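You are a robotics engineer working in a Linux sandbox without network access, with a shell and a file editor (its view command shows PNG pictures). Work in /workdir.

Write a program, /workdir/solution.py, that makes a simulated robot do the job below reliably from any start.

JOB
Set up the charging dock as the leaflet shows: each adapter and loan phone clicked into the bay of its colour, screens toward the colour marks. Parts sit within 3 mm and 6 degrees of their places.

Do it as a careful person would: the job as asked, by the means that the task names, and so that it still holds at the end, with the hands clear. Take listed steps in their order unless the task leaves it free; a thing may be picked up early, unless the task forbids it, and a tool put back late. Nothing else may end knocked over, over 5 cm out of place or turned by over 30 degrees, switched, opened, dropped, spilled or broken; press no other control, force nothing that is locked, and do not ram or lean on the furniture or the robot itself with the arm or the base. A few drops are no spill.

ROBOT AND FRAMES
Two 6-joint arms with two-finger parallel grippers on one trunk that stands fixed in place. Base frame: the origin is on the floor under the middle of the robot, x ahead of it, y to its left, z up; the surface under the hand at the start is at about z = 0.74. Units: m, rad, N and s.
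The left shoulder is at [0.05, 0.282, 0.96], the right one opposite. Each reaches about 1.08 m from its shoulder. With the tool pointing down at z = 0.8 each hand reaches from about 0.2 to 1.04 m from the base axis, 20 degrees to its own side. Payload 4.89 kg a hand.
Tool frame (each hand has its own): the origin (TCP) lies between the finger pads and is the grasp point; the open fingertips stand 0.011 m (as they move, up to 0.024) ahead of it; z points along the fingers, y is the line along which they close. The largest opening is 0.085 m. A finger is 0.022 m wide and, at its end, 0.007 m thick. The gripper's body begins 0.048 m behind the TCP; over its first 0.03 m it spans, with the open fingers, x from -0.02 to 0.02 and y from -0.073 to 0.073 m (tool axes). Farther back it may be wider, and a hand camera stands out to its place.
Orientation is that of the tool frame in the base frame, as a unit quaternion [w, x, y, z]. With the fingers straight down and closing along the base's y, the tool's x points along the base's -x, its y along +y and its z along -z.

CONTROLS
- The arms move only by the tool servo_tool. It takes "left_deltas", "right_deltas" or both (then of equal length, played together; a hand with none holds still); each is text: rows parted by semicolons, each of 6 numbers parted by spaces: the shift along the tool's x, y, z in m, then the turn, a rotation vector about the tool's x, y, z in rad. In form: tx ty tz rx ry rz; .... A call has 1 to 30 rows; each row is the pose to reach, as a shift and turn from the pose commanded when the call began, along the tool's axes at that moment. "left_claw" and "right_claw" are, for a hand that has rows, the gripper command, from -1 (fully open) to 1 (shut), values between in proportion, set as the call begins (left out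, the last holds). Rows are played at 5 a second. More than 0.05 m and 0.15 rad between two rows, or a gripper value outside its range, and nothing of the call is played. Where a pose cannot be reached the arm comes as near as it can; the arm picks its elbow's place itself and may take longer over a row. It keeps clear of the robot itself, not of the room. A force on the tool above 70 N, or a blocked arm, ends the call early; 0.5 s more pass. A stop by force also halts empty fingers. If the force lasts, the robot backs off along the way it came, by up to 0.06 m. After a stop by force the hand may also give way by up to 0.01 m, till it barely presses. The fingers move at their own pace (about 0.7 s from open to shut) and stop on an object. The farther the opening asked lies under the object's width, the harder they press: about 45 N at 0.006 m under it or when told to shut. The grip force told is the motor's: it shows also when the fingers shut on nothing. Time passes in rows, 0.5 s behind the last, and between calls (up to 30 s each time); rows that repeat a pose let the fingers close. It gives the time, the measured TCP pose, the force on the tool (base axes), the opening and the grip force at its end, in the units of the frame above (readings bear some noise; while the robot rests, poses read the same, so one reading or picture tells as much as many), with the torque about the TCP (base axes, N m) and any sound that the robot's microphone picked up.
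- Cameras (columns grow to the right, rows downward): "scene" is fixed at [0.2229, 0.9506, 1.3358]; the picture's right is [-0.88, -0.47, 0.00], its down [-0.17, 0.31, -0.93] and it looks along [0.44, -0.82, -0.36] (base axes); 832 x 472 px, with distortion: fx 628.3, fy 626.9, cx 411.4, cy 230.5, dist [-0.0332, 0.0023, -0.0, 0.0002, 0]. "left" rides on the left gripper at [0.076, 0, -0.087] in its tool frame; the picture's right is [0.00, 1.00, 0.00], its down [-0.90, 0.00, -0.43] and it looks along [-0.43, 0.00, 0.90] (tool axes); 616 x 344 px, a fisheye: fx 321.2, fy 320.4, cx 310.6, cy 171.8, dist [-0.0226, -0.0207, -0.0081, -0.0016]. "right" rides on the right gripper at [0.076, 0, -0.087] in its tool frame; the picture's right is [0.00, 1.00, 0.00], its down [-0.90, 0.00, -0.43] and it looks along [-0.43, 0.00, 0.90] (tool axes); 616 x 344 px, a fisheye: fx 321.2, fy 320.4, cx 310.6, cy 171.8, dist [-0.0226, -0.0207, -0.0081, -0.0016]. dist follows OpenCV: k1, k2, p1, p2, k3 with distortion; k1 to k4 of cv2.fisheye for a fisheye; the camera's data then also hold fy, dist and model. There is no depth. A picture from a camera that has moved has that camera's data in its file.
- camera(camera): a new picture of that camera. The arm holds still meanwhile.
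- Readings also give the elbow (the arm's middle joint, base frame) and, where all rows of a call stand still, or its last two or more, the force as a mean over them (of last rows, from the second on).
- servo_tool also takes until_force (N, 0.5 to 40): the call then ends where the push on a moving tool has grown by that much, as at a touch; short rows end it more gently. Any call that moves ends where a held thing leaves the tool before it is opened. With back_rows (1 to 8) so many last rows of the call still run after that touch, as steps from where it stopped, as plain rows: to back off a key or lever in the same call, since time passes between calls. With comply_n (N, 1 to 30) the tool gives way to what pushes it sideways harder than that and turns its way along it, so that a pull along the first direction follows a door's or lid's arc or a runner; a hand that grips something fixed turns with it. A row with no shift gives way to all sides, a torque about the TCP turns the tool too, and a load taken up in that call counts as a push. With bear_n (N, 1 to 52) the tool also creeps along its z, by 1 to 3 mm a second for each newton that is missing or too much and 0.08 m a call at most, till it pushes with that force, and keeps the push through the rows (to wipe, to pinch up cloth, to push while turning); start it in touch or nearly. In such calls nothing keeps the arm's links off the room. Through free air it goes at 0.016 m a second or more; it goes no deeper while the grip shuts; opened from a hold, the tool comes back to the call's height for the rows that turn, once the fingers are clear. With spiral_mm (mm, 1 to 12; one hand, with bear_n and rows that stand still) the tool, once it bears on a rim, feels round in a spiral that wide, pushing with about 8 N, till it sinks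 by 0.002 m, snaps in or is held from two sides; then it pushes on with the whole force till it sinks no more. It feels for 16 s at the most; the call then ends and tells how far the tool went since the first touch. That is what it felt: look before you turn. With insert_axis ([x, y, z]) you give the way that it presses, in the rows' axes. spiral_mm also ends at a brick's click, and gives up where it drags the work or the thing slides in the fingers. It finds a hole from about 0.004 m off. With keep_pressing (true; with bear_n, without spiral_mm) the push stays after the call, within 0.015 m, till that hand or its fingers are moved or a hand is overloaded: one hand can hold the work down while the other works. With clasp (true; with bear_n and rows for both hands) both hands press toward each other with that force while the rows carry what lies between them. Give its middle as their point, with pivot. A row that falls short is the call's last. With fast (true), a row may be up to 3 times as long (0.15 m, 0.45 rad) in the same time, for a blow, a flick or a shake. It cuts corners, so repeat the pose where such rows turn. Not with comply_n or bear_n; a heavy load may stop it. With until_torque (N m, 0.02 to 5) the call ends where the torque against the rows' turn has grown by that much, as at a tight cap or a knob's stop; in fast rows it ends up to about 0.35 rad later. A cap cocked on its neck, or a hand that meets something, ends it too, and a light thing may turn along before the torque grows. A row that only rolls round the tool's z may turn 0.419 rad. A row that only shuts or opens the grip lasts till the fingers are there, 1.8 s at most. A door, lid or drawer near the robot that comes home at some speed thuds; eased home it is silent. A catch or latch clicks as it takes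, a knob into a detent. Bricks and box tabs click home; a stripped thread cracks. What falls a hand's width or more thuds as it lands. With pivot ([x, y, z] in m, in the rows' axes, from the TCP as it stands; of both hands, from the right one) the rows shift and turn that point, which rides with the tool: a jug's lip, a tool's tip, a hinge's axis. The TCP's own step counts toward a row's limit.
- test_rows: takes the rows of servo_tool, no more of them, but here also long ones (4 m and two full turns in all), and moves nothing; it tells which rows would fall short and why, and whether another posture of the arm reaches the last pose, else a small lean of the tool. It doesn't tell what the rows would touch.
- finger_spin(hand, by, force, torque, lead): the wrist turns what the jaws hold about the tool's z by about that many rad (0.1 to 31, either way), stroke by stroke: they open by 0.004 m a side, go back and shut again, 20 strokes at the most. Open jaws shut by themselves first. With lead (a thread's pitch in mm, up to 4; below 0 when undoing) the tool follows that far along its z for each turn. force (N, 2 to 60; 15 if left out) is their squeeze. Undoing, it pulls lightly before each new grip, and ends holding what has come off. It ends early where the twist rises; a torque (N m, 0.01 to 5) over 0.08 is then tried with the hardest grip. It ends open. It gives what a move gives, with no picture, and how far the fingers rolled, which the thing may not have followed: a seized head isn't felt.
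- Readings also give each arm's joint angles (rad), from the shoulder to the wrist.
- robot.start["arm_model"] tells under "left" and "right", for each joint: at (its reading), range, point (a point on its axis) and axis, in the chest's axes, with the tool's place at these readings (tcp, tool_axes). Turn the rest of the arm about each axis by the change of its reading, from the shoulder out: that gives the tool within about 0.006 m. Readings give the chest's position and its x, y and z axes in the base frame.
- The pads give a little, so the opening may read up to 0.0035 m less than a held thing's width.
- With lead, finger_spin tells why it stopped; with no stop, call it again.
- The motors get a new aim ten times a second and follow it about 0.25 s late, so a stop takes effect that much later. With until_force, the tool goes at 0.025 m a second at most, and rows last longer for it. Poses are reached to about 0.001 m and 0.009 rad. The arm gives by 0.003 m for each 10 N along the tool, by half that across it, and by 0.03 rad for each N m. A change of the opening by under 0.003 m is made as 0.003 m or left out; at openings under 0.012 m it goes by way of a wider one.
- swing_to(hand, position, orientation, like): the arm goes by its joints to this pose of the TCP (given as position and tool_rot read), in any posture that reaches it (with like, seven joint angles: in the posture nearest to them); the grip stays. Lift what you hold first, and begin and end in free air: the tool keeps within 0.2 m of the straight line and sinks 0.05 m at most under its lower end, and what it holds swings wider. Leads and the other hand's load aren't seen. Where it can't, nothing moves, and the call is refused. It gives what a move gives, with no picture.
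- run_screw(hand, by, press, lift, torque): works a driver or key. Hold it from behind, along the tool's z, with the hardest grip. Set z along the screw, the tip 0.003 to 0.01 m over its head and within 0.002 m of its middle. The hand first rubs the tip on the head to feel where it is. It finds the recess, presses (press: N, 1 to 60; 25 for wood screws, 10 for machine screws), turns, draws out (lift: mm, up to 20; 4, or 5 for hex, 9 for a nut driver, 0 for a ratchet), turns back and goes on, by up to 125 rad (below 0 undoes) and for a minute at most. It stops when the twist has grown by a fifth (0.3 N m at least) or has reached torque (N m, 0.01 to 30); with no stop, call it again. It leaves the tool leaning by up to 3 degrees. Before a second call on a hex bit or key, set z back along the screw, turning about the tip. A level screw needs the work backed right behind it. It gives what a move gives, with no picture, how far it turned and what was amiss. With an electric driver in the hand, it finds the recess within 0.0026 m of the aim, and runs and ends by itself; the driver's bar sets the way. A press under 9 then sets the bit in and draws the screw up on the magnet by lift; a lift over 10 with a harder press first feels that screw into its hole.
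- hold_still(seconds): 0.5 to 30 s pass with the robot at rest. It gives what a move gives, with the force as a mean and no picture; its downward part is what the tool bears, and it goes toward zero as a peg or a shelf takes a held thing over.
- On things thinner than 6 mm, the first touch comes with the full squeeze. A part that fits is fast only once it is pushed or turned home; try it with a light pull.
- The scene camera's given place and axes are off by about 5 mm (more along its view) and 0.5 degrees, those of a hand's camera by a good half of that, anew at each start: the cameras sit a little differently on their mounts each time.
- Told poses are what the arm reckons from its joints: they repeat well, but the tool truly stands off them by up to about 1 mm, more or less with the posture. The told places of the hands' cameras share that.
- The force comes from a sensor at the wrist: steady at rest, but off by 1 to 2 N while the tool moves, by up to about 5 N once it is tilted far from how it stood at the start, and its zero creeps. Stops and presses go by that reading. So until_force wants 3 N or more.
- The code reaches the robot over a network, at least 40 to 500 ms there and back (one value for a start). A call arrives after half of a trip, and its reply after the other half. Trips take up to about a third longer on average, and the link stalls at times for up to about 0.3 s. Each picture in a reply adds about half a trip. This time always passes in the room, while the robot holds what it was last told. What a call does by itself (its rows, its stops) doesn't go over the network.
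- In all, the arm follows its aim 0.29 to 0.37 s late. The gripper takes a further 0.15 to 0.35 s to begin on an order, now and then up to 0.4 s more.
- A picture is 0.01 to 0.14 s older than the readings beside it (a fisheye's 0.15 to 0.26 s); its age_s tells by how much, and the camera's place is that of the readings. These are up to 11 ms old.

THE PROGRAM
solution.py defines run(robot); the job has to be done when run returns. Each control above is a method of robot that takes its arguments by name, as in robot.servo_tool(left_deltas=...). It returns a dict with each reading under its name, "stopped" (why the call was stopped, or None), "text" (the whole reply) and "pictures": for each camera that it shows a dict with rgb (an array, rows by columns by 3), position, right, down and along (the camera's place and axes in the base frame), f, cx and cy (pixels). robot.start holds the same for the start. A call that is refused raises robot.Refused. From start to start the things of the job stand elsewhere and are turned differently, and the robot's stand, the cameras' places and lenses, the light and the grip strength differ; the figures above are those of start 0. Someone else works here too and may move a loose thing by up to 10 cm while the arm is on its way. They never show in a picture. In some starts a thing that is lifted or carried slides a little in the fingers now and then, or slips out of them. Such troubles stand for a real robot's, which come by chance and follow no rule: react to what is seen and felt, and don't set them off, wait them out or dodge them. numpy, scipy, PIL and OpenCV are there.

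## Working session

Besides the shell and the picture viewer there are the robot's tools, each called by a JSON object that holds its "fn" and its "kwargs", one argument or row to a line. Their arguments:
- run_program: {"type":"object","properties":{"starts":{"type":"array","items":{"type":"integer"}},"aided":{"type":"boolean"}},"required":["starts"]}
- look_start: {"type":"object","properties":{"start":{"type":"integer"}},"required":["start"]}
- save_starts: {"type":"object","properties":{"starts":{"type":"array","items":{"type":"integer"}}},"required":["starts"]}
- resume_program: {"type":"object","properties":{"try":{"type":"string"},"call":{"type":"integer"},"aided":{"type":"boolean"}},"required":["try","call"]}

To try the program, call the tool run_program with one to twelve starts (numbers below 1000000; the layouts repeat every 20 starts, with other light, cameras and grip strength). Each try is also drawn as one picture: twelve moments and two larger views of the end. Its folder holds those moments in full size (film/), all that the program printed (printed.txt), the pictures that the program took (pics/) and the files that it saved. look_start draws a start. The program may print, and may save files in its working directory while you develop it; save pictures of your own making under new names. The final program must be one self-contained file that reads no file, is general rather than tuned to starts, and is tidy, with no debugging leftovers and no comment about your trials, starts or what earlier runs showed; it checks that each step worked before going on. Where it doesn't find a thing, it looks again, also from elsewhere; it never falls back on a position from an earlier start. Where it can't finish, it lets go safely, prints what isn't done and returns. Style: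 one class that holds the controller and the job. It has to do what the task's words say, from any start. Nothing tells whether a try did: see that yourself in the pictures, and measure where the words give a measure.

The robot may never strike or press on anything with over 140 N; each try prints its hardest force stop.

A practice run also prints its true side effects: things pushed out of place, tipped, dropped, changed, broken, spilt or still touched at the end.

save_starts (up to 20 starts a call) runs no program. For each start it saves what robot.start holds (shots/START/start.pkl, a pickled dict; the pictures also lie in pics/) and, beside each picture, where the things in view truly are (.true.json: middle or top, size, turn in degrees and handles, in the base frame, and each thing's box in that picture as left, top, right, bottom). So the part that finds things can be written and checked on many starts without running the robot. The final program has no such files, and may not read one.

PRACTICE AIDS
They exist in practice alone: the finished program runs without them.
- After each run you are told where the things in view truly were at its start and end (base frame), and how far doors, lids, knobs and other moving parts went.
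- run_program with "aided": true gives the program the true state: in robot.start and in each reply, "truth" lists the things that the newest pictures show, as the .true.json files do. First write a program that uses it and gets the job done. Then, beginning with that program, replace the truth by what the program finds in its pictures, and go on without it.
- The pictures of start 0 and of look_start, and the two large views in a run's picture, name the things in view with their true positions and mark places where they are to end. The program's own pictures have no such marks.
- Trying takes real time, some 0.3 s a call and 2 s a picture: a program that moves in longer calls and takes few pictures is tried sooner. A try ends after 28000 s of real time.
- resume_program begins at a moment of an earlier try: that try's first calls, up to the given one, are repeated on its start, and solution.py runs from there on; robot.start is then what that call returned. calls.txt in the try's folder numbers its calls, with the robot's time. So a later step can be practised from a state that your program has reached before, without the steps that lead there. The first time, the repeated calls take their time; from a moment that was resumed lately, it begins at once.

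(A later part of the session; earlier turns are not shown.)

{"fn": "run_program", "kwargs": {
  "starts": [21,22,23,24,25,27],
  "aided": false
}}

```text
start 21: the program ran to its end; ended at 916 s after 437 calls; force stops 0; side effects: none; picture: runs/025_start21/film.png
truly, at the start (base frame, m): back rest middle [0.73, -0.159, 0.79], turned -107.0 degrees; back rest middle [0.776, -0.173, 0.79], turned -107.0 degrees; back rest middle [0.822, -0.187, 0.79], turned -107.0 degrees; back rest middle [0.868, -0.2, 0.79], turned -107.0 degrees; charging adapter middle [0.638, -0.187, 0.752], turned -149.0 degrees; loan phone middle [0.741, 0.396, 0.814], turned -112.0 degrees; charging adapter middle [0.636, 0.084, 0.752], turned -107.0 degrees; loan phone middle [0.83, 0.36, 0.814], turned -112.0 degrees; charging adapter middle [0.635, -0.006, 0.752], turned 173.0 degrees; loan phone middle [0.697, 0.414, 0.814], turned -112.0 degrees; charging adapter middle [0.759, 0.133, 0.752], turned -7.0 degrees; loan phone middle [0.786, 0.378, 0.814], turned -112.0 degrees; power supply middle [0.715, -0.405, 0.795], turned -90.0 degrees; red plug middle [0.606, -0.374, 0.746], turned 0.0 degrees; phone holder middle [0.763, 0.387, 0.757], turned -112.0 degrees; black plug middle [0.461, -0.386, 0.746], turned 0.0 degrees
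truly, at the end (base frame, m): back rest middle [0.825, 0.232, 0.792], turned -90.0 degrees; back rest middle [0.825, 0.144, 0.792], turned -90.0 degrees; back rest middle [0.824, 0.056, 0.792], turned -90.0 degrees; back rest middle [0.824, -0.032, 0.792], turned -90.0 degrees; charging adapter middle [0.815, 0.232, 0.766], turned -90.0 degrees; loan phone middle [0.816, 0.232, 0.834], turned -90.0 degrees; charging adapter middle [0.815, 0.144, 0.766], turned 90.0 degrees; loan phone middle [0.816, 0.144, 0.834], turned -90.0 degrees; charging adapter middle [0.815, 0.056, 0.766], turned -90.0 degrees; loan phone middle [0.815, 0.056, 0.834], turned -90.0 degrees; charging adapter middle [0.815, -0.032, 0.766], turned 90.0 degrees; loan phone middle [0.815, -0.032, 0.834], turned -89.0 degrees; black plug middle [0.461, -0.386, 0.746], turned 0.0 degrees; white plug middle [0.516, -0.518, 0.744], turned 0.0 degrees; yellow plug middle [0.561, -0.484, 0.746], turned 0.0 degrees; red plug middle [0.606, -0.374, 0.746], turned 0.0 degrees
Setback: the red adapter slipped out of the fingers.
The dock is set up.

start 22: the program ran to its end; ended at 711 s after 382 calls; force stops 0; side effects: none; picture: runs/025_start22/film.png
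truly, at the start (base frame, m): back rest middle [0.609, -0.264, 0.79], turned -83.0 degrees; back rest middle [0.657, -0.258, 0.79], turned -83.0 degrees; back rest middle [0.705, -0.252, 0.79], turned -83.0 degrees; back rest middle [0.752, -0.246, 0.79], turned -83.0 degrees; charging adapter middle [0.597, -0.014, 0.752], turned -152.0 degrees; loan phone middle [0.648, 0.322, 0.814], turned -102.0 degrees; charging adapter middle [0.892, 0.337, 0.752], turned 68.0 degrees; loan phone middle [0.742, 0.302, 0.814], turned -102.0 degrees; charging adapter middle [0.672, 0.026, 0.752], turned 132.0 degrees; loan phone middle [0.601, 0.331, 0.814], turned -102.0 degrees; charging adapter middle [0.647, 0.068, 0.752], turned 152.0 degrees; loan phone middle [0.695, 0.312, 0.814], turned -102.0 degrees; phone holder middle [0.671, 0.317, 0.757], turned -102.0 degrees; rubber buffer middle [0.51, 0.546, 0.745], turned -90.0 degrees; back rest holder middle [0.684, -0.254, 0.757], turned -83.0 degrees; thumb nut middle [0.44, 0.546, 0.747], turned -90.0 degrees
truly, at the end (base frame, m): back rest middle [0.774, 0.182, 0.792], turned -90.0 degrees; back rest middle [0.775, 0.094, 0.792], turned -90.0 degrees; back rest middle [0.774, 0.006, 0.792], turned -90.0 degrees; back rest middle [0.775, -0.082, 0.792], turned -90.0 degrees; charging adapter middle [0.765, 0.182, 0.766], turned 90.0 degrees; loan phone middle [0.765, 0.182, 0.834], turned -90.0 degrees; charging adapter middle [0.765, 0.094, 0.766], turned -90.0 degrees; loan phone middle [0.765, 0.094, 0.834], turned -90.0 degrees; charging adapter middle [0.765, 0.006, 0.766], turned -90.0 degrees; loan phone middle [0.765, 0.006, 0.834], turned -90.0 degrees; charging adapter middle [0.765, -0.082, 0.766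], turned -90.0 degrees; loan phone middle [0.765, -0.082, 0.834], turned -90.0 degrees; black plug middle [0.411, -0.436, 0.746], turned 0.0 degrees; red plug middle [0.556, -0.424, 0.746], turned 0.0 degrees; thumb nut middle [0.44, 0.546, 0.747], turned -90.0 degrees; yellow plug middle [0.511, -0.534, 0.746], turned 0.0 degrees
The dock is set up.

start 23: the program ran to its end; ended at 775 s after 376 calls; force stops 0; side effects: none; picture: runs/025_start23/film.png
truly, at the start (base frame, m): back rest middle [0.671, -0.339, 0.79], turned -109.0 degrees; back rest middle [0.716, -0.355, 0.79], turned -109.0 degrees; back rest middle [0.761, -0.37, 0.79], turned -109.0 degrees; back rest middle [0.807, -0.386, 0.79], turned -109.0 degrees; charging adapter middle [0.586, -0.217, 0.752], turned -72.0 degrees; loan phone middle [0.64, 0.205, 0.814], turned -80.0 degrees; charging adapter middle [0.527, 0.105, 0.752], turned -108.0 degrees; loan phone middle [0.734, 0.222, 0.814], turned -80.0 degrees; charging adapter middle [0.647, 0.0, 0.752], turned -112.0 degrees; loan phone middle [0.592, 0.196, 0.814], turned -80.0 degrees; charging adapter middle [0.614, 0.318, 0.752], turned -144.0 degrees; loan phone middle [0.687, 0.214, 0.814], turned -80.0 degrees; phone holder middle [0.663, 0.209, 0.757], turned -80.0 degrees; back rest holder middle [0.742, -0.364, 0.757], turned -109.0 degrees; power supply middle [0.615, -0.555, 0.795], turned -90.0 degrees; red plug middle [0.506, -0.524, 0.746], turned 0.0 degrees
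truly, at the end (base frame, m): back rest middle [0.725, 0.082, 0.792], turned -90.0 degrees; back rest middle [0.725, -0.006, 0.792], turned -90.0 degrees; back rest middle [0.725, -0.094, 0.792], turned -90.0 degrees; back rest middle [0.724, -0.182, 0.792], turned -90.0 degrees; charging adapter middle [0.715, 0.082, 0.766], turned -90.0 degrees; loan phone middle [0.716, 0.082, 0.834], turned -91.0 degrees; charging adapter middle [0.715, -0.006, 0.766], turned 90.0 degrees; loan phone middle [0.715, -0.006, 0.834], turned -90.0 degrees; charging adapter middle [0.715, -0.094, 0.766], turned 90.0 degrees; loan phone middle [0.715, -0.094, 0.834], turned -90.0 degrees; charging adapter middle [0.715, -0.182, 0.766], turned -90.0 degrees; loan phone middle [0.715, -0.182, 0.834], turned -90.0 degrees; thumb nut middle [0.39, 0.446, 0.747], turned -90.0 degrees; rubber buffer middle [0.46, 0.446, 0.745], turned -90.0 degrees; rubber buffer middle [0.46, 0.504, 0.745], turned -90.0 degrees; black plug middle [0.361, -0.536, 0.746], turned 0.0 degrees
The dock is set up.

start 24: the program ran to its end; ended at 632 s after 371 calls; force stops 0; side effects: none; picture: runs/025_start24/film.png
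truly, at the start (base frame, m): back rest middle [0.614, -0.369, 0.79], turned -90.0 degrees; back rest middle [0.662, -0.369, 0.79], turned -90.0 degrees; back rest middle [0.71, -0.369, 0.79], turned -90.0 degrees; back rest middle [0.758, -0.368, 0.79], turned -90.0 degrees; charging adapter middle [0.764, -0.284, 0.752], turned 127.0 degrees; loan phone middle [0.673, 0.163, 0.814], turned -53.0 degrees; charging adapter middle [0.651, 0.029, 0.752], turned 173.0 degrees; loan phone middle [0.75, 0.222, 0.814], turned -53.0 degrees; charging adapter middle [0.666, -0.118, 0.752], turned -74.0 degrees; loan phone middle [0.635, 0.134, 0.814], turned -53.0 degrees; charging adapter middle [0.706, -0.009, 0.752], turned -60.0 degrees; loan phone middle [0.712, 0.193, 0.814], turned -53.0 degrees; power supply middle [0.665, -0.555, 0.795], turned -90.0 degrees; red plug middle [0.556, -0.524, 0.746], turned 0.0 degrees; back rest holder middle [0.689, -0.369, 0.757], turned -90.0 degrees; phone holder middle [0.692, 0.178, 0.757], turned -53.0 degrees
truly, at the end (base frame, m): back rest middle [0.775, 0.082, 0.792], turned -90.0 degrees; back rest middle [0.774, -0.006, 0.792], turned -90.0 degrees; back rest middle [0.775, -0.094, 0.792], turned -90.0 degrees; back rest middle [0.774, -0.182, 0.792], turned -90.0 degrees; charging adapter middle [0.765, 0.082, 0.766], turned -90.0 degrees; loan phone middle [0.765, 0.082, 0.834], turned -91.0 degrees; charging adapter middle [0.765, -0.006, 0.766], turned 90.0 degrees; loan phone middle [0.765, -0.006, 0.834], turned -90.0 degrees; charging adapter middle [0.765, -0.094, 0.766], turned -90.0 degrees; loan phone middle [0.766, -0.094, 0.834], turned -90.0 degrees; charging adapter middle [0.765, -0.182, 0.766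], turned -91.0 degrees; loan phone middle [0.765, -0.182, 0.834], turned -89.0 degrees; thumb nut middle [0.44, 0.446, 0.747], turned -90.0 degrees; rubber buffer middle [0.51, 0.446, 0.745], turned -90.0 degrees; thumb nut middle [0.44, 0.504, 0.747], turned -90.0 degrees; rubber buffer middle [0.51, 0.504, 0.745], turned -90.0 degrees
The dock is set up.

start 25: the program ran to its end; ended at 624 s after 365 calls; force stops 0; side effects: none; picture: runs/025_start25/film.png
truly, at the start (base frame, m): back rest middle [0.646, -0.163, 0.79], turned -103.0 degrees; back rest middle [0.693, -0.174, 0.79], turned -103.0 degrees; back rest middle [0.74, -0.185, 0.79], turned -103.0 degrees; back rest middle [0.787, -0.195, 0.79], turned -103.0 degrees; charging adapter middle [0.556, -0.16, 0.752], turned 15.0 degrees; loan phone middle [0.633, 0.401, 0.814], turned -81.0 degrees; charging adapter middle [0.708, 0.321, 0.752], turned -172.0 degrees; loan phone middle [0.728, 0.415, 0.814], turned -81.0 degrees; charging adapter middle [0.643, 0.176, 0.752], turned 87.0 degrees; loan phone middle [0.586, 0.394, 0.814], turned -81.0 degrees; charging adapter middle [0.636, 0.065, 0.752], turned -21.0 degrees; loan phone middle [0.681, 0.408, 0.814], turned -81.0 degrees; phone holder middle [0.657, 0.404, 0.757], turned -81.0 degrees; rubber buffer middle [0.46, 0.596, 0.745], turned -90.0 degrees; power supply middle [0.615, -0.405, 0.795], turned -90.0 degrees; back rest holder middle [0.72, -0.18, 0.757], turned -103.0 degrees
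truly, at the end (base frame, m): back rest middle [0.725, 0.232, 0.792], turned -90.0 degrees; back rest middle [0.725, 0.144, 0.792], turned -90.0 degrees; back rest middle [0.725, 0.056, 0.792], turned -90.0 degrees; back rest middle [0.724, -0.032, 0.792], turned -90.0 degrees; charging adapter middle [0.715, 0.232, 0.766], turned 90.0 degrees; loan phone middle [0.715, 0.232, 0.834], turned -90.0 degrees; charging adapter middle [0.715, 0.144, 0.766], turned 90.0 degrees; loan phone middle [0.715, 0.144, 0.834], turned -90.0 degrees; charging adapter middle [0.715, 0.056, 0.766], turned -90.0 degrees; loan phone middle [0.715, 0.056, 0.834], turned -90.0 degrees; charging adapter middle [0.715, -0.032, 0.766], turned 90.0 degrees; loan phone middle [0.715, -0.032, 0.834], turned -90.0 degrees; black plug middle [0.361, -0.386, 0.746], turned 0.0 degrees; red plug middle [0.506, -0.374, 0.746], turned 0.0 degrees; power supply middle [0.615, -0.405, 0.795], turned -90.0 degrees; yellow plug middle [0.461, -0.484, 0.746], turned 0.0 degrees
The dock is set up.

start 27: the program ran to its end; ended at 983 s after 500 calls; force stops 0; side effects: none; picture: runs/025_start27/film.png
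truly, at the start (base frame, m): back rest middle [0.567, -0.252, 0.79], turned -83.0 degrees; back rest middle [0.615, -0.246, 0.79], turned -83.0 degrees; back rest middle [0.663, -0.241, 0.79], turned -83.0 degrees; back rest middle [0.71, -0.235, 0.79], turned -83.0 degrees; charging adapter middle [0.561, 0.009, 0.752], turned -144.0 degrees; loan phone middle [0.587, 0.37, 0.814], turned -118.0 degrees; charging adapter middle [0.719, 0.098, 0.752], turned 88.0 degrees; loan phone middle [0.672, 0.325, 0.814], turned -118.0 degrees; charging adapter middle [0.475, -0.116, 0.752], turned -20.0 degrees; loan phone middle [0.545, 0.393, 0.814], turned -118.0 degrees; charging adapter middle [0.52, 0.018, 0.752], turned -52.0 degrees; loan phone middle [0.63, 0.348, 0.814], turned -118.0 degrees; phone holder middle [0.609, 0.359, 0.757], turned -118.0 degrees; back rest holder middle [0.642, -0.243, 0.757], turned -83.0 degrees; power supply middle [0.565, -0.455, 0.795], turned -90.0 degrees; red plug middle [0.456, -0.424, 0.746], turned 0.0 degrees
truly, at the end (base frame, m): back rest middle [0.675, 0.182, 0.792], turned -90.0 degrees; back rest middle [0.675, 0.094, 0.792], turned -90.0 degrees; back rest middle [0.675, 0.006, 0.792], turned -90.0 degrees; back rest middle [0.675, -0.082, 0.792], turned -90.0 degrees; charging adapter middle [0.665, 0.182, 0.766], turned 90.0 degrees; loan phone middle [0.665, 0.182, 0.834], turned -90.0 degrees; charging adapter middle [0.665, 0.094, 0.766], turned -90.0 degrees; loan phone middle [0.665, 0.094, 0.834], turned -90.0 degrees; charging adapter middle [0.665, 0.006, 0.766], turned 90.0 degrees; loan phone middle [0.665, 0.006, 0.834], turned -89.0 degrees; charging adapter middle [0.665, -0.082, 0.766],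 turned 90.0 degrees; loan phone middle [0.665, -0.082, 0.834], turned -90.0 degrees; power supply middle [0.565, -0.455, 0.795], turned -90.0 degrees; red plug middle [0.456, -0.424, 0.746], turned 0.0 degrees; black plug middle [0.311, -0.436, 0.746], turned 0.0 degrees; yellow plug middle [0.411, -0.534, 0.746], turned 0.0 degrees
Setback: the green adapter slipped out of the fingers.
Setback: the green phone missed its plug.
Setback: the yellow phone slipped out of the fingers.
The dock is set up.
```

View /workdir/runs/025_start27/film.png

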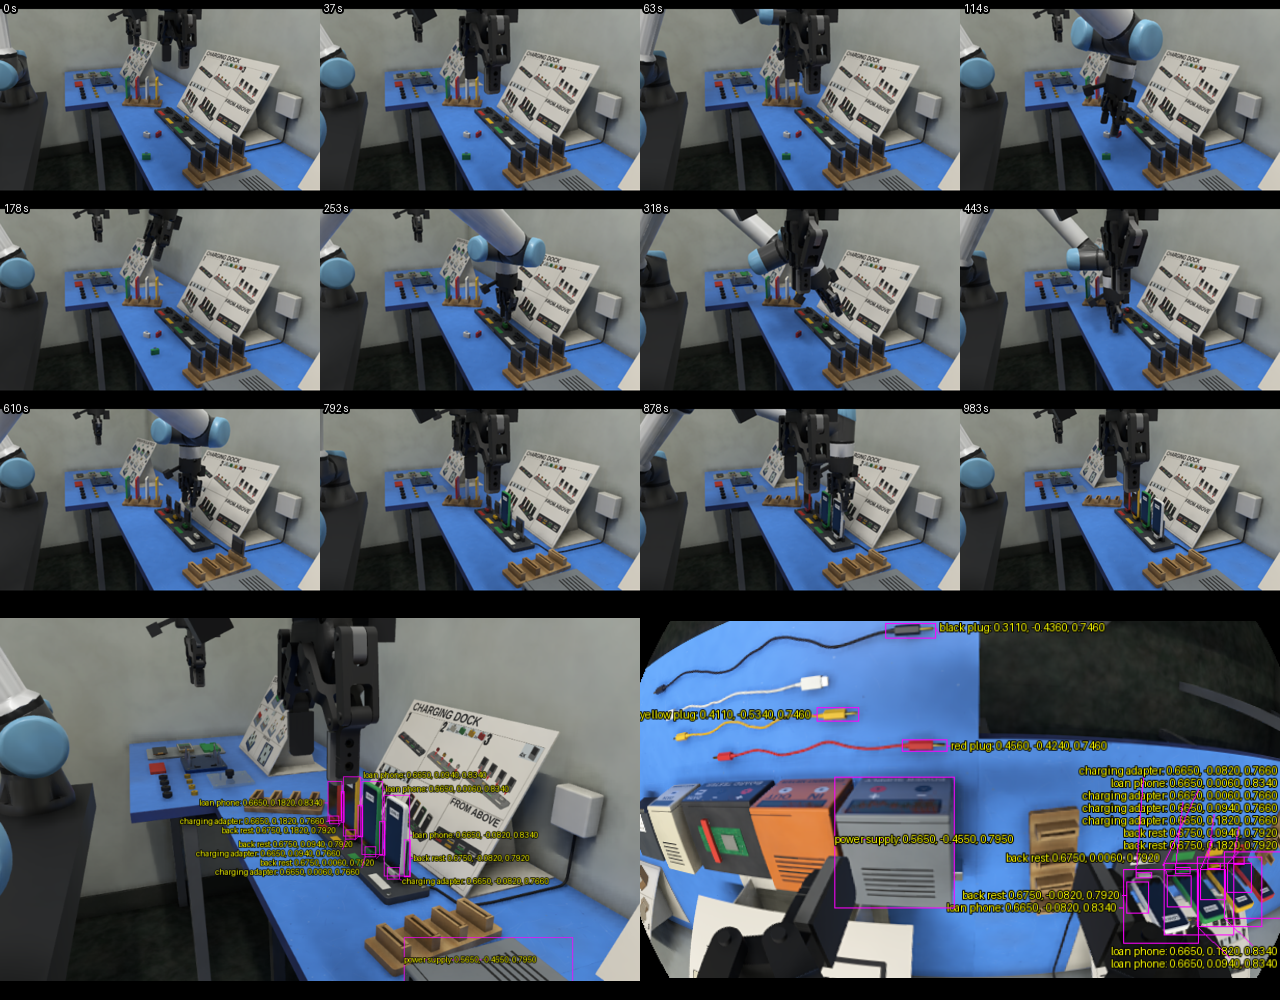

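```bash
cd /workdir && ls runs/025_start27 && grep -c . runs/025_start27/calls.txt && for d in runs/025_*; do echo $d; grep -o -i "thud[a-z ]*\|leant on[a-z ]*" $d/calls.txt | sort | uniq -c; done; head -c 900 runs/025_start27/calls.txt
```

```text
calls.txt
film
film.png
pics
printed.txt
solution.py
500
runs/025_start21
runs/025_start22
runs/025_start23
runs/025_start24
runs/025_start25
runs/025_start27
1 2.3 s servo_tool
2 5.1 s servo_tool
3 5.4 s camera
4 8.5 s servo_tool
5 8.9 s camera
6 11.0 s servo_tool
7 11.4 s camera
8 14.0 s servo_tool
9 14.4 s camera
10 16.6 s servo_tool
11 17.0 s camera
12 20.6 s servo_tool
13 21.0 s camera
14 24.4 s servo_tool
15 24.8 s camera
16 28.4 s servo_tool
17 28.8 s camera
18 32.2 s servo_tool
19 32.6 s camera
20 37.3 s servo_tool
21 39.5 s servo_tool
22 39.8 s camera
23 42.1 s servo_tool
24 42.4 s camera
25 45.0 s servo_tool
26 45.4 s camera
27 47.6 s servo_tool
28 48.0 s camera
29 51.4 s servo_tool
30 51.8 s camera
31 55.2 s servo_tool
32 55.6 s camera
33 59.0 s servo_tool
34 59.4 s camera
35 62.8 s servo_tool
36 63.2 s camera
37 69.5 s servo_tool
38 69.9 s camera
39 73.8 s servo_tool
40 74.1 s camera
41 78.0 s servo_tool
42 78.4 s camera
43 87.8 s servo_tool
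44 88.2 s camera
45 92.0 s servo_tool
46 92.4 s camera
47 96.2 s servo_tool
48 96.6 s camer
```

{"fn": "run_program", "kwargs": {
  "starts": [28,29,30,31,33,34,35,36],
  "aided": false
}}

```text
start 28: the program ran to its end; ended at 634 s after 364 calls; force stops 0; side effects: none; picture: runs/026_start28/film.png
truly, at the start (base frame, m): back rest middle [0.767, -0.358, 0.79], turned -86.0 degrees; back rest middle [0.815, -0.354, 0.79], turned -86.0 degrees; back rest middle [0.863, -0.351, 0.79], turned -86.0 degrees; back rest middle [0.911, -0.347, 0.79], turned -86.0 degrees; charging adapter middle [0.685, -0.208, 0.752], turned 45.0 degrees; loan phone middle [0.721, 0.254, 0.814], turned -70.0 degrees; charging adapter middle [0.692, 0.045, 0.752], turned 20.0 degrees; loan phone middle [0.811, 0.287, 0.814], turned -70.0 degrees; charging adapter middle [0.721, -0.043, 0.752], turned 60.0 degrees; loan phone middle [0.676, 0.237, 0.814], turned -70.0 degrees; charging adapter middle [0.733, 0.013, 0.752], turned 128.0 degrees; loan phone middle [0.766, 0.27, 0.814], turned -70.0 degrees; phone holder middle [0.744, 0.262, 0.757], turned -70.0 degrees; red plug middle [0.606, -0.524, 0.746], turned 0.0 degrees; power supply middle [0.715, -0.555, 0.795], turned -90.0 degrees; black plug middle [0.461, -0.536, 0.746], turned 0.0 degrees
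truly, at the end (base frame, m): back rest middle [0.825, 0.082, 0.792], turned -90.0 degrees; back rest middle [0.825, -0.006, 0.792], turned -90.0 degrees; back rest middle [0.825, -0.094, 0.792], turned -90.0 degrees; back rest middle [0.825, -0.182, 0.792], turned -90.0 degrees; charging adapter middle [0.815, 0.082, 0.766], turned -90.0 degrees; loan phone middle [0.815, 0.082, 0.834], turned -90.0 degrees; charging adapter middle [0.815, -0.006, 0.766], turned 90.0 degrees; loan phone middle [0.815, -0.006, 0.834], turned -90.0 degrees; charging adapter middle [0.815, -0.094, 0.766], turned -90.0 degrees; loan phone middle [0.816, -0.094, 0.834], turned -89.0 degrees; charging adapter middle [0.815, -0.182, 0.766], turned -90.0 degrees; loan phone middle [0.815, -0.182, 0.834], turned -91.0 degrees; thumb nut middle [0.49, 0.446, 0.747], turned -90.0 degrees; thumb nut middle [0.49, 0.504, 0.747], turned -90.0 degrees; rubber buffer middle [0.56, 0.446, 0.745], turned -90.0 degrees; black plug middle [0.461, -0.536, 0.746], turned 0.0 degrees
The dock is set up.

start 29: the program ran to its end; ended at 630 s after 389 calls; force stops 0; side effects: none; picture: runs/026_start29/film.png
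truly, at the start (base frame, m): back rest middle [0.659, -0.332, 0.79], turned -87.0 degrees; back rest middle [0.707, -0.329, 0.79], turned -87.0 degrees; back rest middle [0.755, -0.327, 0.79], turned -87.0 degrees; back rest middle [0.803, -0.324, 0.79], turned -87.0 degrees; charging adapter middle [0.655, -0.219, 0.752], turned 77.0 degrees; loan phone middle [0.728, 0.285, 0.814], turned -93.0 degrees; charging adapter middle [0.564, -0.203, 0.752], turned -20.0 degrees; loan phone middle [0.824, 0.28, 0.814], turned -93.0 degrees; charging adapter middle [0.586, -0.103, 0.752], turned 12.0 degrees; loan phone middle [0.68, 0.287, 0.814], turned -93.0 degrees; charging adapter middle [0.663, 0.157, 0.752], turned -103.0 degrees; loan phone middle [0.776, 0.282, 0.814], turned -93.0 degrees; power supply middle [0.615, -0.505, 0.795], turned -90.0 degrees; back rest holder middle [0.734, -0.328, 0.757], turned -87.0 degrees; red plug middle [0.506, -0.474, 0.746], turned 0.0 degrees; current meter middle [0.615, -0.638, 0.788], turned -90.0 degrees
truly, at the end (base frame, m): back rest middle [0.725, 0.132, 0.792], turned -90.0 degrees; back rest middle [0.725, 0.044, 0.792], turned -90.0 degrees; back rest middle [0.725, -0.044, 0.792], turned -90.0 degrees; back rest middle [0.725, -0.132, 0.792], turned -90.0 degrees; charging adapter middle [0.715, 0.132, 0.766], turned -89.0 degrees; loan phone middle [0.715, 0.132, 0.834], turned -89.0 degrees; charging adapter middle [0.715, 0.044, 0.766], turned 90.0 degrees; loan phone middle [0.715, 0.044, 0.834], turned -89.0 degrees; charging adapter middle [0.715, -0.044, 0.766], turned 90.0 degrees; loan phone middle [0.715, -0.044, 0.834], turned -91.0 degrees; charging adapter middle [0.715, -0.132, 0.766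], turned 90.0 degrees; loan phone middle [0.715, -0.132, 0.834], turned -90.0 degrees; rubber buffer middle [0.46, 0.496, 0.745], turned -90.0 degrees; black plug middle [0.361, -0.486, 0.746], turned 0.0 degrees; red plug middle [0.506, -0.474, 0.746], turned 0.0 degrees; power supply middle [0.615, -0.505, 0.795], turned -90.0 degrees
The dock is set up.

start 30: the program ran to its end; ended at 889 s after 464 calls; force stops 0; side effects: none; picture: runs/026_start30/film.png
truly, at the start (base frame, m): back rest middle [0.679, -0.368, 0.79], turned -100.0 degrees; back rest middle [0.726, -0.376, 0.79], turned -100.0 degrees; back rest middle [0.773, -0.384, 0.79], turned -100.0 degrees; back rest middle [0.821, -0.392, 0.79], turned -100.0 degrees; charging adapter middle [0.755, -0.072, 0.752], turned -80.0 degrees; loan phone middle [0.737, 0.22, 0.814], turned -93.0 degrees; charging adapter middle [0.642, -0.149, 0.752], turned -12.0 degrees; loan phone middle [0.833, 0.214, 0.814], turned -93.0 degrees; charging adapter middle [0.754, -0.017, 0.752], turned -147.0 degrees; loan phone middle [0.689, 0.222, 0.814], turned -93.0 degrees; charging adapter middle [0.721, -0.215, 0.752], turned 102.0 degrees; loan phone middle [0.785, 0.217, 0.814], turned -93.0 degrees; black plug middle [0.461, -0.586, 0.746], turned 0.0 degrees; red plug middle [0.606, -0.574, 0.746], turned 0.0 degrees; back rest holder middle [0.753, -0.38, 0.757], turned -100.0 degrees; power supply middle [0.715, -0.605, 0.795], turned -90.0 degrees
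truly, at the end (base frame, m): back rest middle [0.825, 0.032, 0.792], turned -90.0 degrees; back rest middle [0.824, -0.056, 0.792], turned -90.0 degrees; back rest middle [0.824, -0.144, 0.792], turned -90.0 degrees; back rest middle [0.825, -0.232, 0.792], turned -90.0 degrees; charging adapter middle [0.815, 0.032, 0.766], turned -90.0 degrees; loan phone middle [0.815, 0.032, 0.834], turned -90.0 degrees; charging adapter middle [0.815, -0.056, 0.766], turned 90.0 degrees; loan phone middle [0.815, -0.056, 0.834], turned -89.0 degrees; charging adapter middle [0.815, -0.144, 0.766], turned 90.0 degrees; loan phone middle [0.815, -0.144, 0.834], turned -90.0 degrees; charging adapter middle [0.815, -0.232, 0.766], turned 90.0 degrees; loan phone middle [0.815, -0.232, 0.834], turned -90.0 degrees; thumb nut middle [0.49, 0.396, 0.747], turned -90.0 degrees; thumb nut middle [0.49, 0.454, 0.747], turned -90.0 degrees; rubber buffer middle [0.56, 0.396, 0.745], turned -90.0 degrees; thumb nut middle [0.49, 0.512, 0.747], turned -90.0 degrees
Setback: the back rest slipped out of the fingers.
Setback: the green phone slipped out of the fingers.
Setback: the green phone slipped out of the fingers.
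The dock is set up.

start 31: the program ran to its end; ended at 760 s after 409 calls; force stops 0; side effects: none; picture: runs/026_start31/film.png
truly, at the start (base frame, m): back rest middle [0.708, -0.373, 0.79], turned -102.0 degrees; back rest middle [0.755, -0.383, 0.79], turned -102.0 degrees; back rest middle [0.802, -0.393, 0.79], turned -102.0 degrees; back rest middle [0.848, -0.404, 0.79], turned -102.0 degrees; charging adapter middle [0.695, -0.284, 0.752], turned -123.0 degrees; loan phone middle [0.771, 0.137, 0.814], turned -53.0 degrees; charging adapter middle [0.964, 0.258, 0.752], turned -126.0 degrees; loan phone middle [0.848, 0.195, 0.814], turned -53.0 degrees; charging adapter middle [0.783, -0.044, 0.752], turned -14.0 degrees; loan phone middle [0.733, 0.108, 0.814], turned -53.0 degrees; charging adapter middle [0.714, 0.278, 0.752], turned 54.0 degrees; loan phone middle [0.81, 0.166, 0.814], turned -53.0 degrees; phone holder middle [0.79, 0.152, 0.757], turned -53.0 degrees; black plug middle [0.511, -0.586, 0.746], turned 0.0 degrees; red plug middle [0.656, -0.574, 0.746], turned 0.0 degrees; back rest holder middle [0.781, -0.389, 0.757], turned -102.0 degrees
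truly, at the end (base frame, m): back rest middle [0.875, 0.032, 0.792], turned -90.0 degrees; back rest middle [0.875, -0.056, 0.792], turned -90.0 degrees; back rest middle [0.875, -0.144, 0.792], turned -90.0 degrees; back rest middle [0.875, -0.232, 0.792], turned -90.0 degrees; charging adapter middle [0.865, 0.032, 0.766], turned -90.0 degrees; loan phone middle [0.865, 0.032, 0.834], turned -91.0 degrees; charging adapter middle [0.865, -0.056, 0.766], turned -90.0 degrees; loan phone middle [0.865, -0.056, 0.834], turned -88.0 degrees; charging adapter middle [0.865, -0.144, 0.766], turned 90.0 degrees; loan phone middle [0.865, -0.144, 0.834], turned -90.0 degrees; charging adapter middle [0.865, -0.232, 0.766], turned -89.0 degrees; loan phone middle [0.865, -0.232, 0.834], turned -90.0 degrees; thumb nut middle [0.54, 0.396, 0.747], turned -90.0 degrees; thumb nut middle [0.54, 0.454, 0.747], turned -90.0 degrees; thumb nut middle [0.54, 0.512, 0.747], turned -90.0 degrees; rubber buffer middle [0.61, 0.396, 0.745], turned -90.0 degrees
The dock is set up.

start 33: the program ran to its end; ended at 638 s after 367 calls; force stops 0; side effects: none; picture: runs/026_start33/film.png
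truly, at the start (base frame, m): back rest middle [0.645, -0.16, 0.79], turned -116.0 degrees; back rest middle [0.688, -0.182, 0.79], turned -116.0 degrees; back rest middle [0.731, -0.203, 0.79], turned -116.0 degrees; back rest middle [0.774, -0.224, 0.79], turned -116.0 degrees; charging adapter middle [0.594, 0.018, 0.752], turned 77.0 degrees; loan phone middle [0.689, 0.369, 0.814], turned -91.0 degrees; charging adapter middle [0.564, 0.269, 0.752], turned 111.0 degrees; loan phone middle [0.785, 0.369, 0.814], turned -91.0 degrees; charging adapter middle [0.679, -0.049, 0.752], turned -175.0 degrees; loan phone middle [0.641, 0.37, 0.814], turned -91.0 degrees; charging adapter middle [0.756, 0.288, 0.752], turned -170.0 degrees; loan phone middle [0.737, 0.369, 0.814], turned -91.0 degrees; back rest holder middle [0.712, -0.194, 0.757], turned -116.0 degrees; phone holder middle [0.713, 0.369, 0.757], turned -91.0 degrees; power supply middle [0.665, -0.455, 0.795], turned -90.0 degrees; red plug middle [0.556, -0.424, 0.746], turned 0.0 degrees
truly, at the end (base frame, m): back rest middle [0.774, 0.182, 0.792], turned -90.0 degrees; back rest middle [0.775, 0.094, 0.792], turned -90.0 degrees; back rest middle [0.774, 0.006, 0.792], turned -90.0 degrees; back rest middle [0.775, -0.082, 0.792], turned -90.0 degrees; charging adapter middle [0.765, 0.182, 0.766], turned -90.0 degrees; loan phone middle [0.765, 0.182, 0.834], turned -90.0 degrees; charging adapter middle [0.765, 0.094, 0.766], turned -90.0 degrees; loan phone middle [0.765, 0.094, 0.834], turned -90.0 degrees; charging adapter middle [0.765, 0.006, 0.766], turned -90.0 degrees; loan phone middle [0.765, 0.006, 0.834], turned -90.0 degrees; charging adapter middle [0.765, -0.082, 0.766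], turned 90.0 degrees; loan phone middle [0.765, -0.082, 0.834], turned -90.0 degrees; black plug middle [0.411, -0.436, 0.746], turned 0.0 degrees; red plug middle [0.556, -0.424, 0.746], turned 0.0 degrees; thumb nut middle [0.44, 0.546, 0.747], turned -90.0 degrees; rubber buffer middle [0.51, 0.546, 0.745], turned -90.0 degrees
The dock is set up.

start 34: the program ran to its end; ended at 694 s after 383 calls; force stops 0; side effects: none; picture: runs/026_start34/film.png
truly, at the start (base frame, m): back rest middle [0.61, -0.347, 0.79], turned -75.0 degrees; back rest middle [0.656, -0.334, 0.79], turned -75.0 degrees; back rest middle [0.702, -0.322, 0.79], turned -75.0 degrees; back rest middle [0.749, -0.309, 0.79], turned -75.0 degrees; charging adapter middle [0.583, 0.047, 0.752], turned -47.0 degrees; loan phone middle [0.706, 0.323, 0.814], turned -78.0 degrees; charging adapter middle [0.659, 0.117, 0.752], turned 4.0 degrees; loan phone middle [0.8, 0.344, 0.814], turned -78.0 degrees; charging adapter middle [0.621, -0.166, 0.752], turned 67.0 degrees; loan phone middle [0.659, 0.313, 0.814], turned -78.0 degrees; charging adapter middle [0.541, 0.043, 0.752], turned -96.0 degrees; loan phone middle [0.753, 0.333, 0.814], turned -78.0 degrees; phone holder middle [0.729, 0.328, 0.757], turned -78.0 degrees; power supply middle [0.615, -0.505, 0.795], turned -90.0 degrees; back rest holder middle [0.682, -0.327, 0.757], turned -75.0 degrees; red plug middle [0.506, -0.474, 0.746], turned 0.0 degrees
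truly, at the end (base frame, m): back rest middle [0.725, 0.132, 0.792], turned -90.0 degrees; back rest middle [0.725, 0.044, 0.792], turned -90.0 degrees; back rest middle [0.725, -0.044, 0.792], turned -90.0 degrees; back rest middle [0.724, -0.132, 0.792], turned -90.0 degrees; charging adapter middle [0.715, 0.132, 0.766], turned 90.0 degrees; loan phone middle [0.715, 0.132, 0.834], turned -91.0 degrees; charging adapter middle [0.715, 0.044, 0.766], turned 90.0 degrees; loan phone middle [0.716, 0.044, 0.834], turned -90.0 degrees; charging adapter middle [0.715, -0.044, 0.766], turned -90.0 degrees; loan phone middle [0.715, -0.044, 0.834], turned -91.0 degrees; charging adapter middle [0.715, -0.132, 0.766], turned 90.0 degrees; loan phone middle [0.715, -0.133, 0.834], turned -90.0 degrees; thumb nut middle [0.39, 0.496, 0.747], turned -90.0 degrees; rubber buffer middle [0.46, 0.496, 0.745], turned -90.0 degrees; black plug middle [0.361, -0.486, 0.746], turned 0.0 degrees; red plug middle [0.506, -0.474, 0.746], turned 0.0 degrees
The dock is set up.

start 35: the program ran to its end; ended at 713 s after 391 calls; force stops 0; side effects: none; picture: runs/026_start35/film.png
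truly, at the start (base frame, m): back rest middle [0.724, -0.175, 0.79], turned -99.0 degrees; back rest middle [0.771, -0.182, 0.79], turned -99.0 degrees; back rest middle [0.819, -0.19, 0.79], turned -99.0 degrees; back rest middle [0.866, -0.197, 0.79], turned -99.0 degrees; charging adapter middle [0.756, 0.073, 0.752], turned 75.0 degrees; loan phone middle [0.797, 0.304, 0.814], turned -86.0 degrees; charging adapter middle [0.968, 0.412, 0.752], turned -18.0 degrees; loan phone middle [0.893, 0.311, 0.814], turned -86.0 degrees; charging adapter middle [0.724, 0.015, 0.752], turned 124.0 degrees; loan phone middle [0.749, 0.301, 0.814], turned -86.0 degrees; charging adapter middle [0.794, 0.139, 0.752], turned -71.0 degrees; loan phone middle [0.845, 0.307, 0.814], turned -86.0 degrees; thumb nut middle [0.54, 0.546, 0.747], turned -90.0 degrees; rubber buffer middle [0.61, 0.546, 0.745], turned -90.0 degrees; back rest holder middle [0.798, -0.186, 0.757], turned -99.0 degrees; thumb nut middle [0.54, 0.604, 0.747], turned -90.0 degrees
truly, at the end (base frame, m): back rest middle [0.875, 0.182, 0.792], turned -90.0 degrees; back rest middle [0.875, 0.094, 0.792], turned -90.0 degrees; back rest middle [0.874, 0.006, 0.792], turned -90.0 degrees; back rest middle [0.874, -0.082, 0.792], turned -90.0 degrees; charging adapter middle [0.865, 0.182, 0.766], turned 90.0 degrees; loan phone middle [0.865, 0.182, 0.834], turned -90.0 degrees; charging adapter middle [0.865, 0.094, 0.766], turned 90.0 degrees; loan phone middle [0.865, 0.094, 0.834], turned -89.0 degrees; charging adapter middle [0.865, 0.006, 0.766], turned -90.0 degrees; loan phone middle [0.865, 0.006, 0.834], turned -89.0 degrees; charging adapter middle [0.865, -0.082, 0.766], turned 90.0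 degrees; loan phone middle [0.865, -0.082, 0.834], turned -90.0 degrees; black plug middle [0.511, -0.436, 0.746], turned 0.0 degrees; thumb nut middle [0.54, 0.546, 0.747], turned -90.0 degrees; white plug middle [0.566, -0.568, 0.744], turned 0.0 degrees; red plug middle [0.656, -0.424, 0.746], turned 0.0 degrees
The dock is set up.

start 36: the program ran to its end; ended at 844 s after 468 calls; force stops 0; side effects: none; picture: runs/026_start36/film.png
truly, at the start (base frame, m): back rest middle [0.663, -0.261, 0.79], turned -90.0 degrees; back rest middle [0.711, -0.261, 0.79], turned -90.0 degrees; back rest middle [0.759, -0.261, 0.79], turned -90.0 degrees; back rest middle [0.807, -0.261, 0.79], turned -90.0 degrees; charging adapter middle [0.759, 0.125, 0.752], turned 129.0 degrees; loan phone middle [0.7, 0.277, 0.814], turned -95.0 degrees; charging adapter middle [0.948, 0.335, 0.752], turned 35.0 degrees; loan phone middle [0.796, 0.269, 0.814], turned -95.0 degrees; charging adapter middle [0.75, 0.176, 0.752], turned 90.0 degrees; loan phone middle [0.652, 0.282, 0.814], turned -95.0 degrees; charging adapter middle [0.631, 0.061, 0.752], turned 130.0 degrees; loan phone middle [0.748, 0.273, 0.814], turned -95.0 degrees; phone holder middle [0.724, 0.275, 0.757], turned -95.0 degrees; back rest holder middle [0.738, -0.261, 0.757], turned -90.0 degrees; power supply middle [0.715, -0.505, 0.795], turned -90.0 degrees; rubber buffer middle [0.56, 0.496, 0.745], turned -90.0 degrees
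truly, at the end (base frame, m): back rest middle [0.825, 0.132, 0.792], turned -90.0 degrees; back rest middle [0.825, 0.044, 0.792], turned -90.0 degrees; back rest middle [0.825, -0.044, 0.792], turned -90.0 degrees; back rest middle [0.824, -0.132, 0.792], turned -90.0 degrees; charging adapter middle [0.815, 0.132, 0.766], turned -90.0 degrees; loan phone middle [0.815, 0.132, 0.834], turned -90.0 degrees; charging adapter middle [0.815, 0.044, 0.766], turned 90.0 degrees; loan phone middle [0.815, 0.044, 0.834], turned -90.0 degrees; charging adapter middle [0.815, -0.044, 0.766], turned -90.0 degrees; loan phone middle [0.815, -0.044, 0.834], turned -89.0 degrees; charging adapter middle [0.815, -0.132, 0.766], turned -89.0 degrees; loan phone middle [0.815, -0.132, 0.834], turned -90.0 degrees; black plug middle [0.461, -0.486, 0.746], turned 0.0 degrees; thumb nut middle [0.49, 0.496, 0.747], turned -90.0 degrees; rubber buffer middle [0.56, 0.496, 0.745], turned -90.0 degrees; thumb nut middle [0.49, 0.554, 0.747], turned -90.0 degrees
Setback: the red adapter slipped out of the fingers.
The dock is set up.
```

```bash
cd /workdir && cmp solution.py runs/026_start36/solution.py && echo same && ls runs | tail -3 && python -m pyflakes solution.py 2>&1 | head -5; grep -n "open(\|pickle\|import os" solution.py | head
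```

```text
same
026_start34
026_start35
026_start36
python3.13: No module named pyflakes
```

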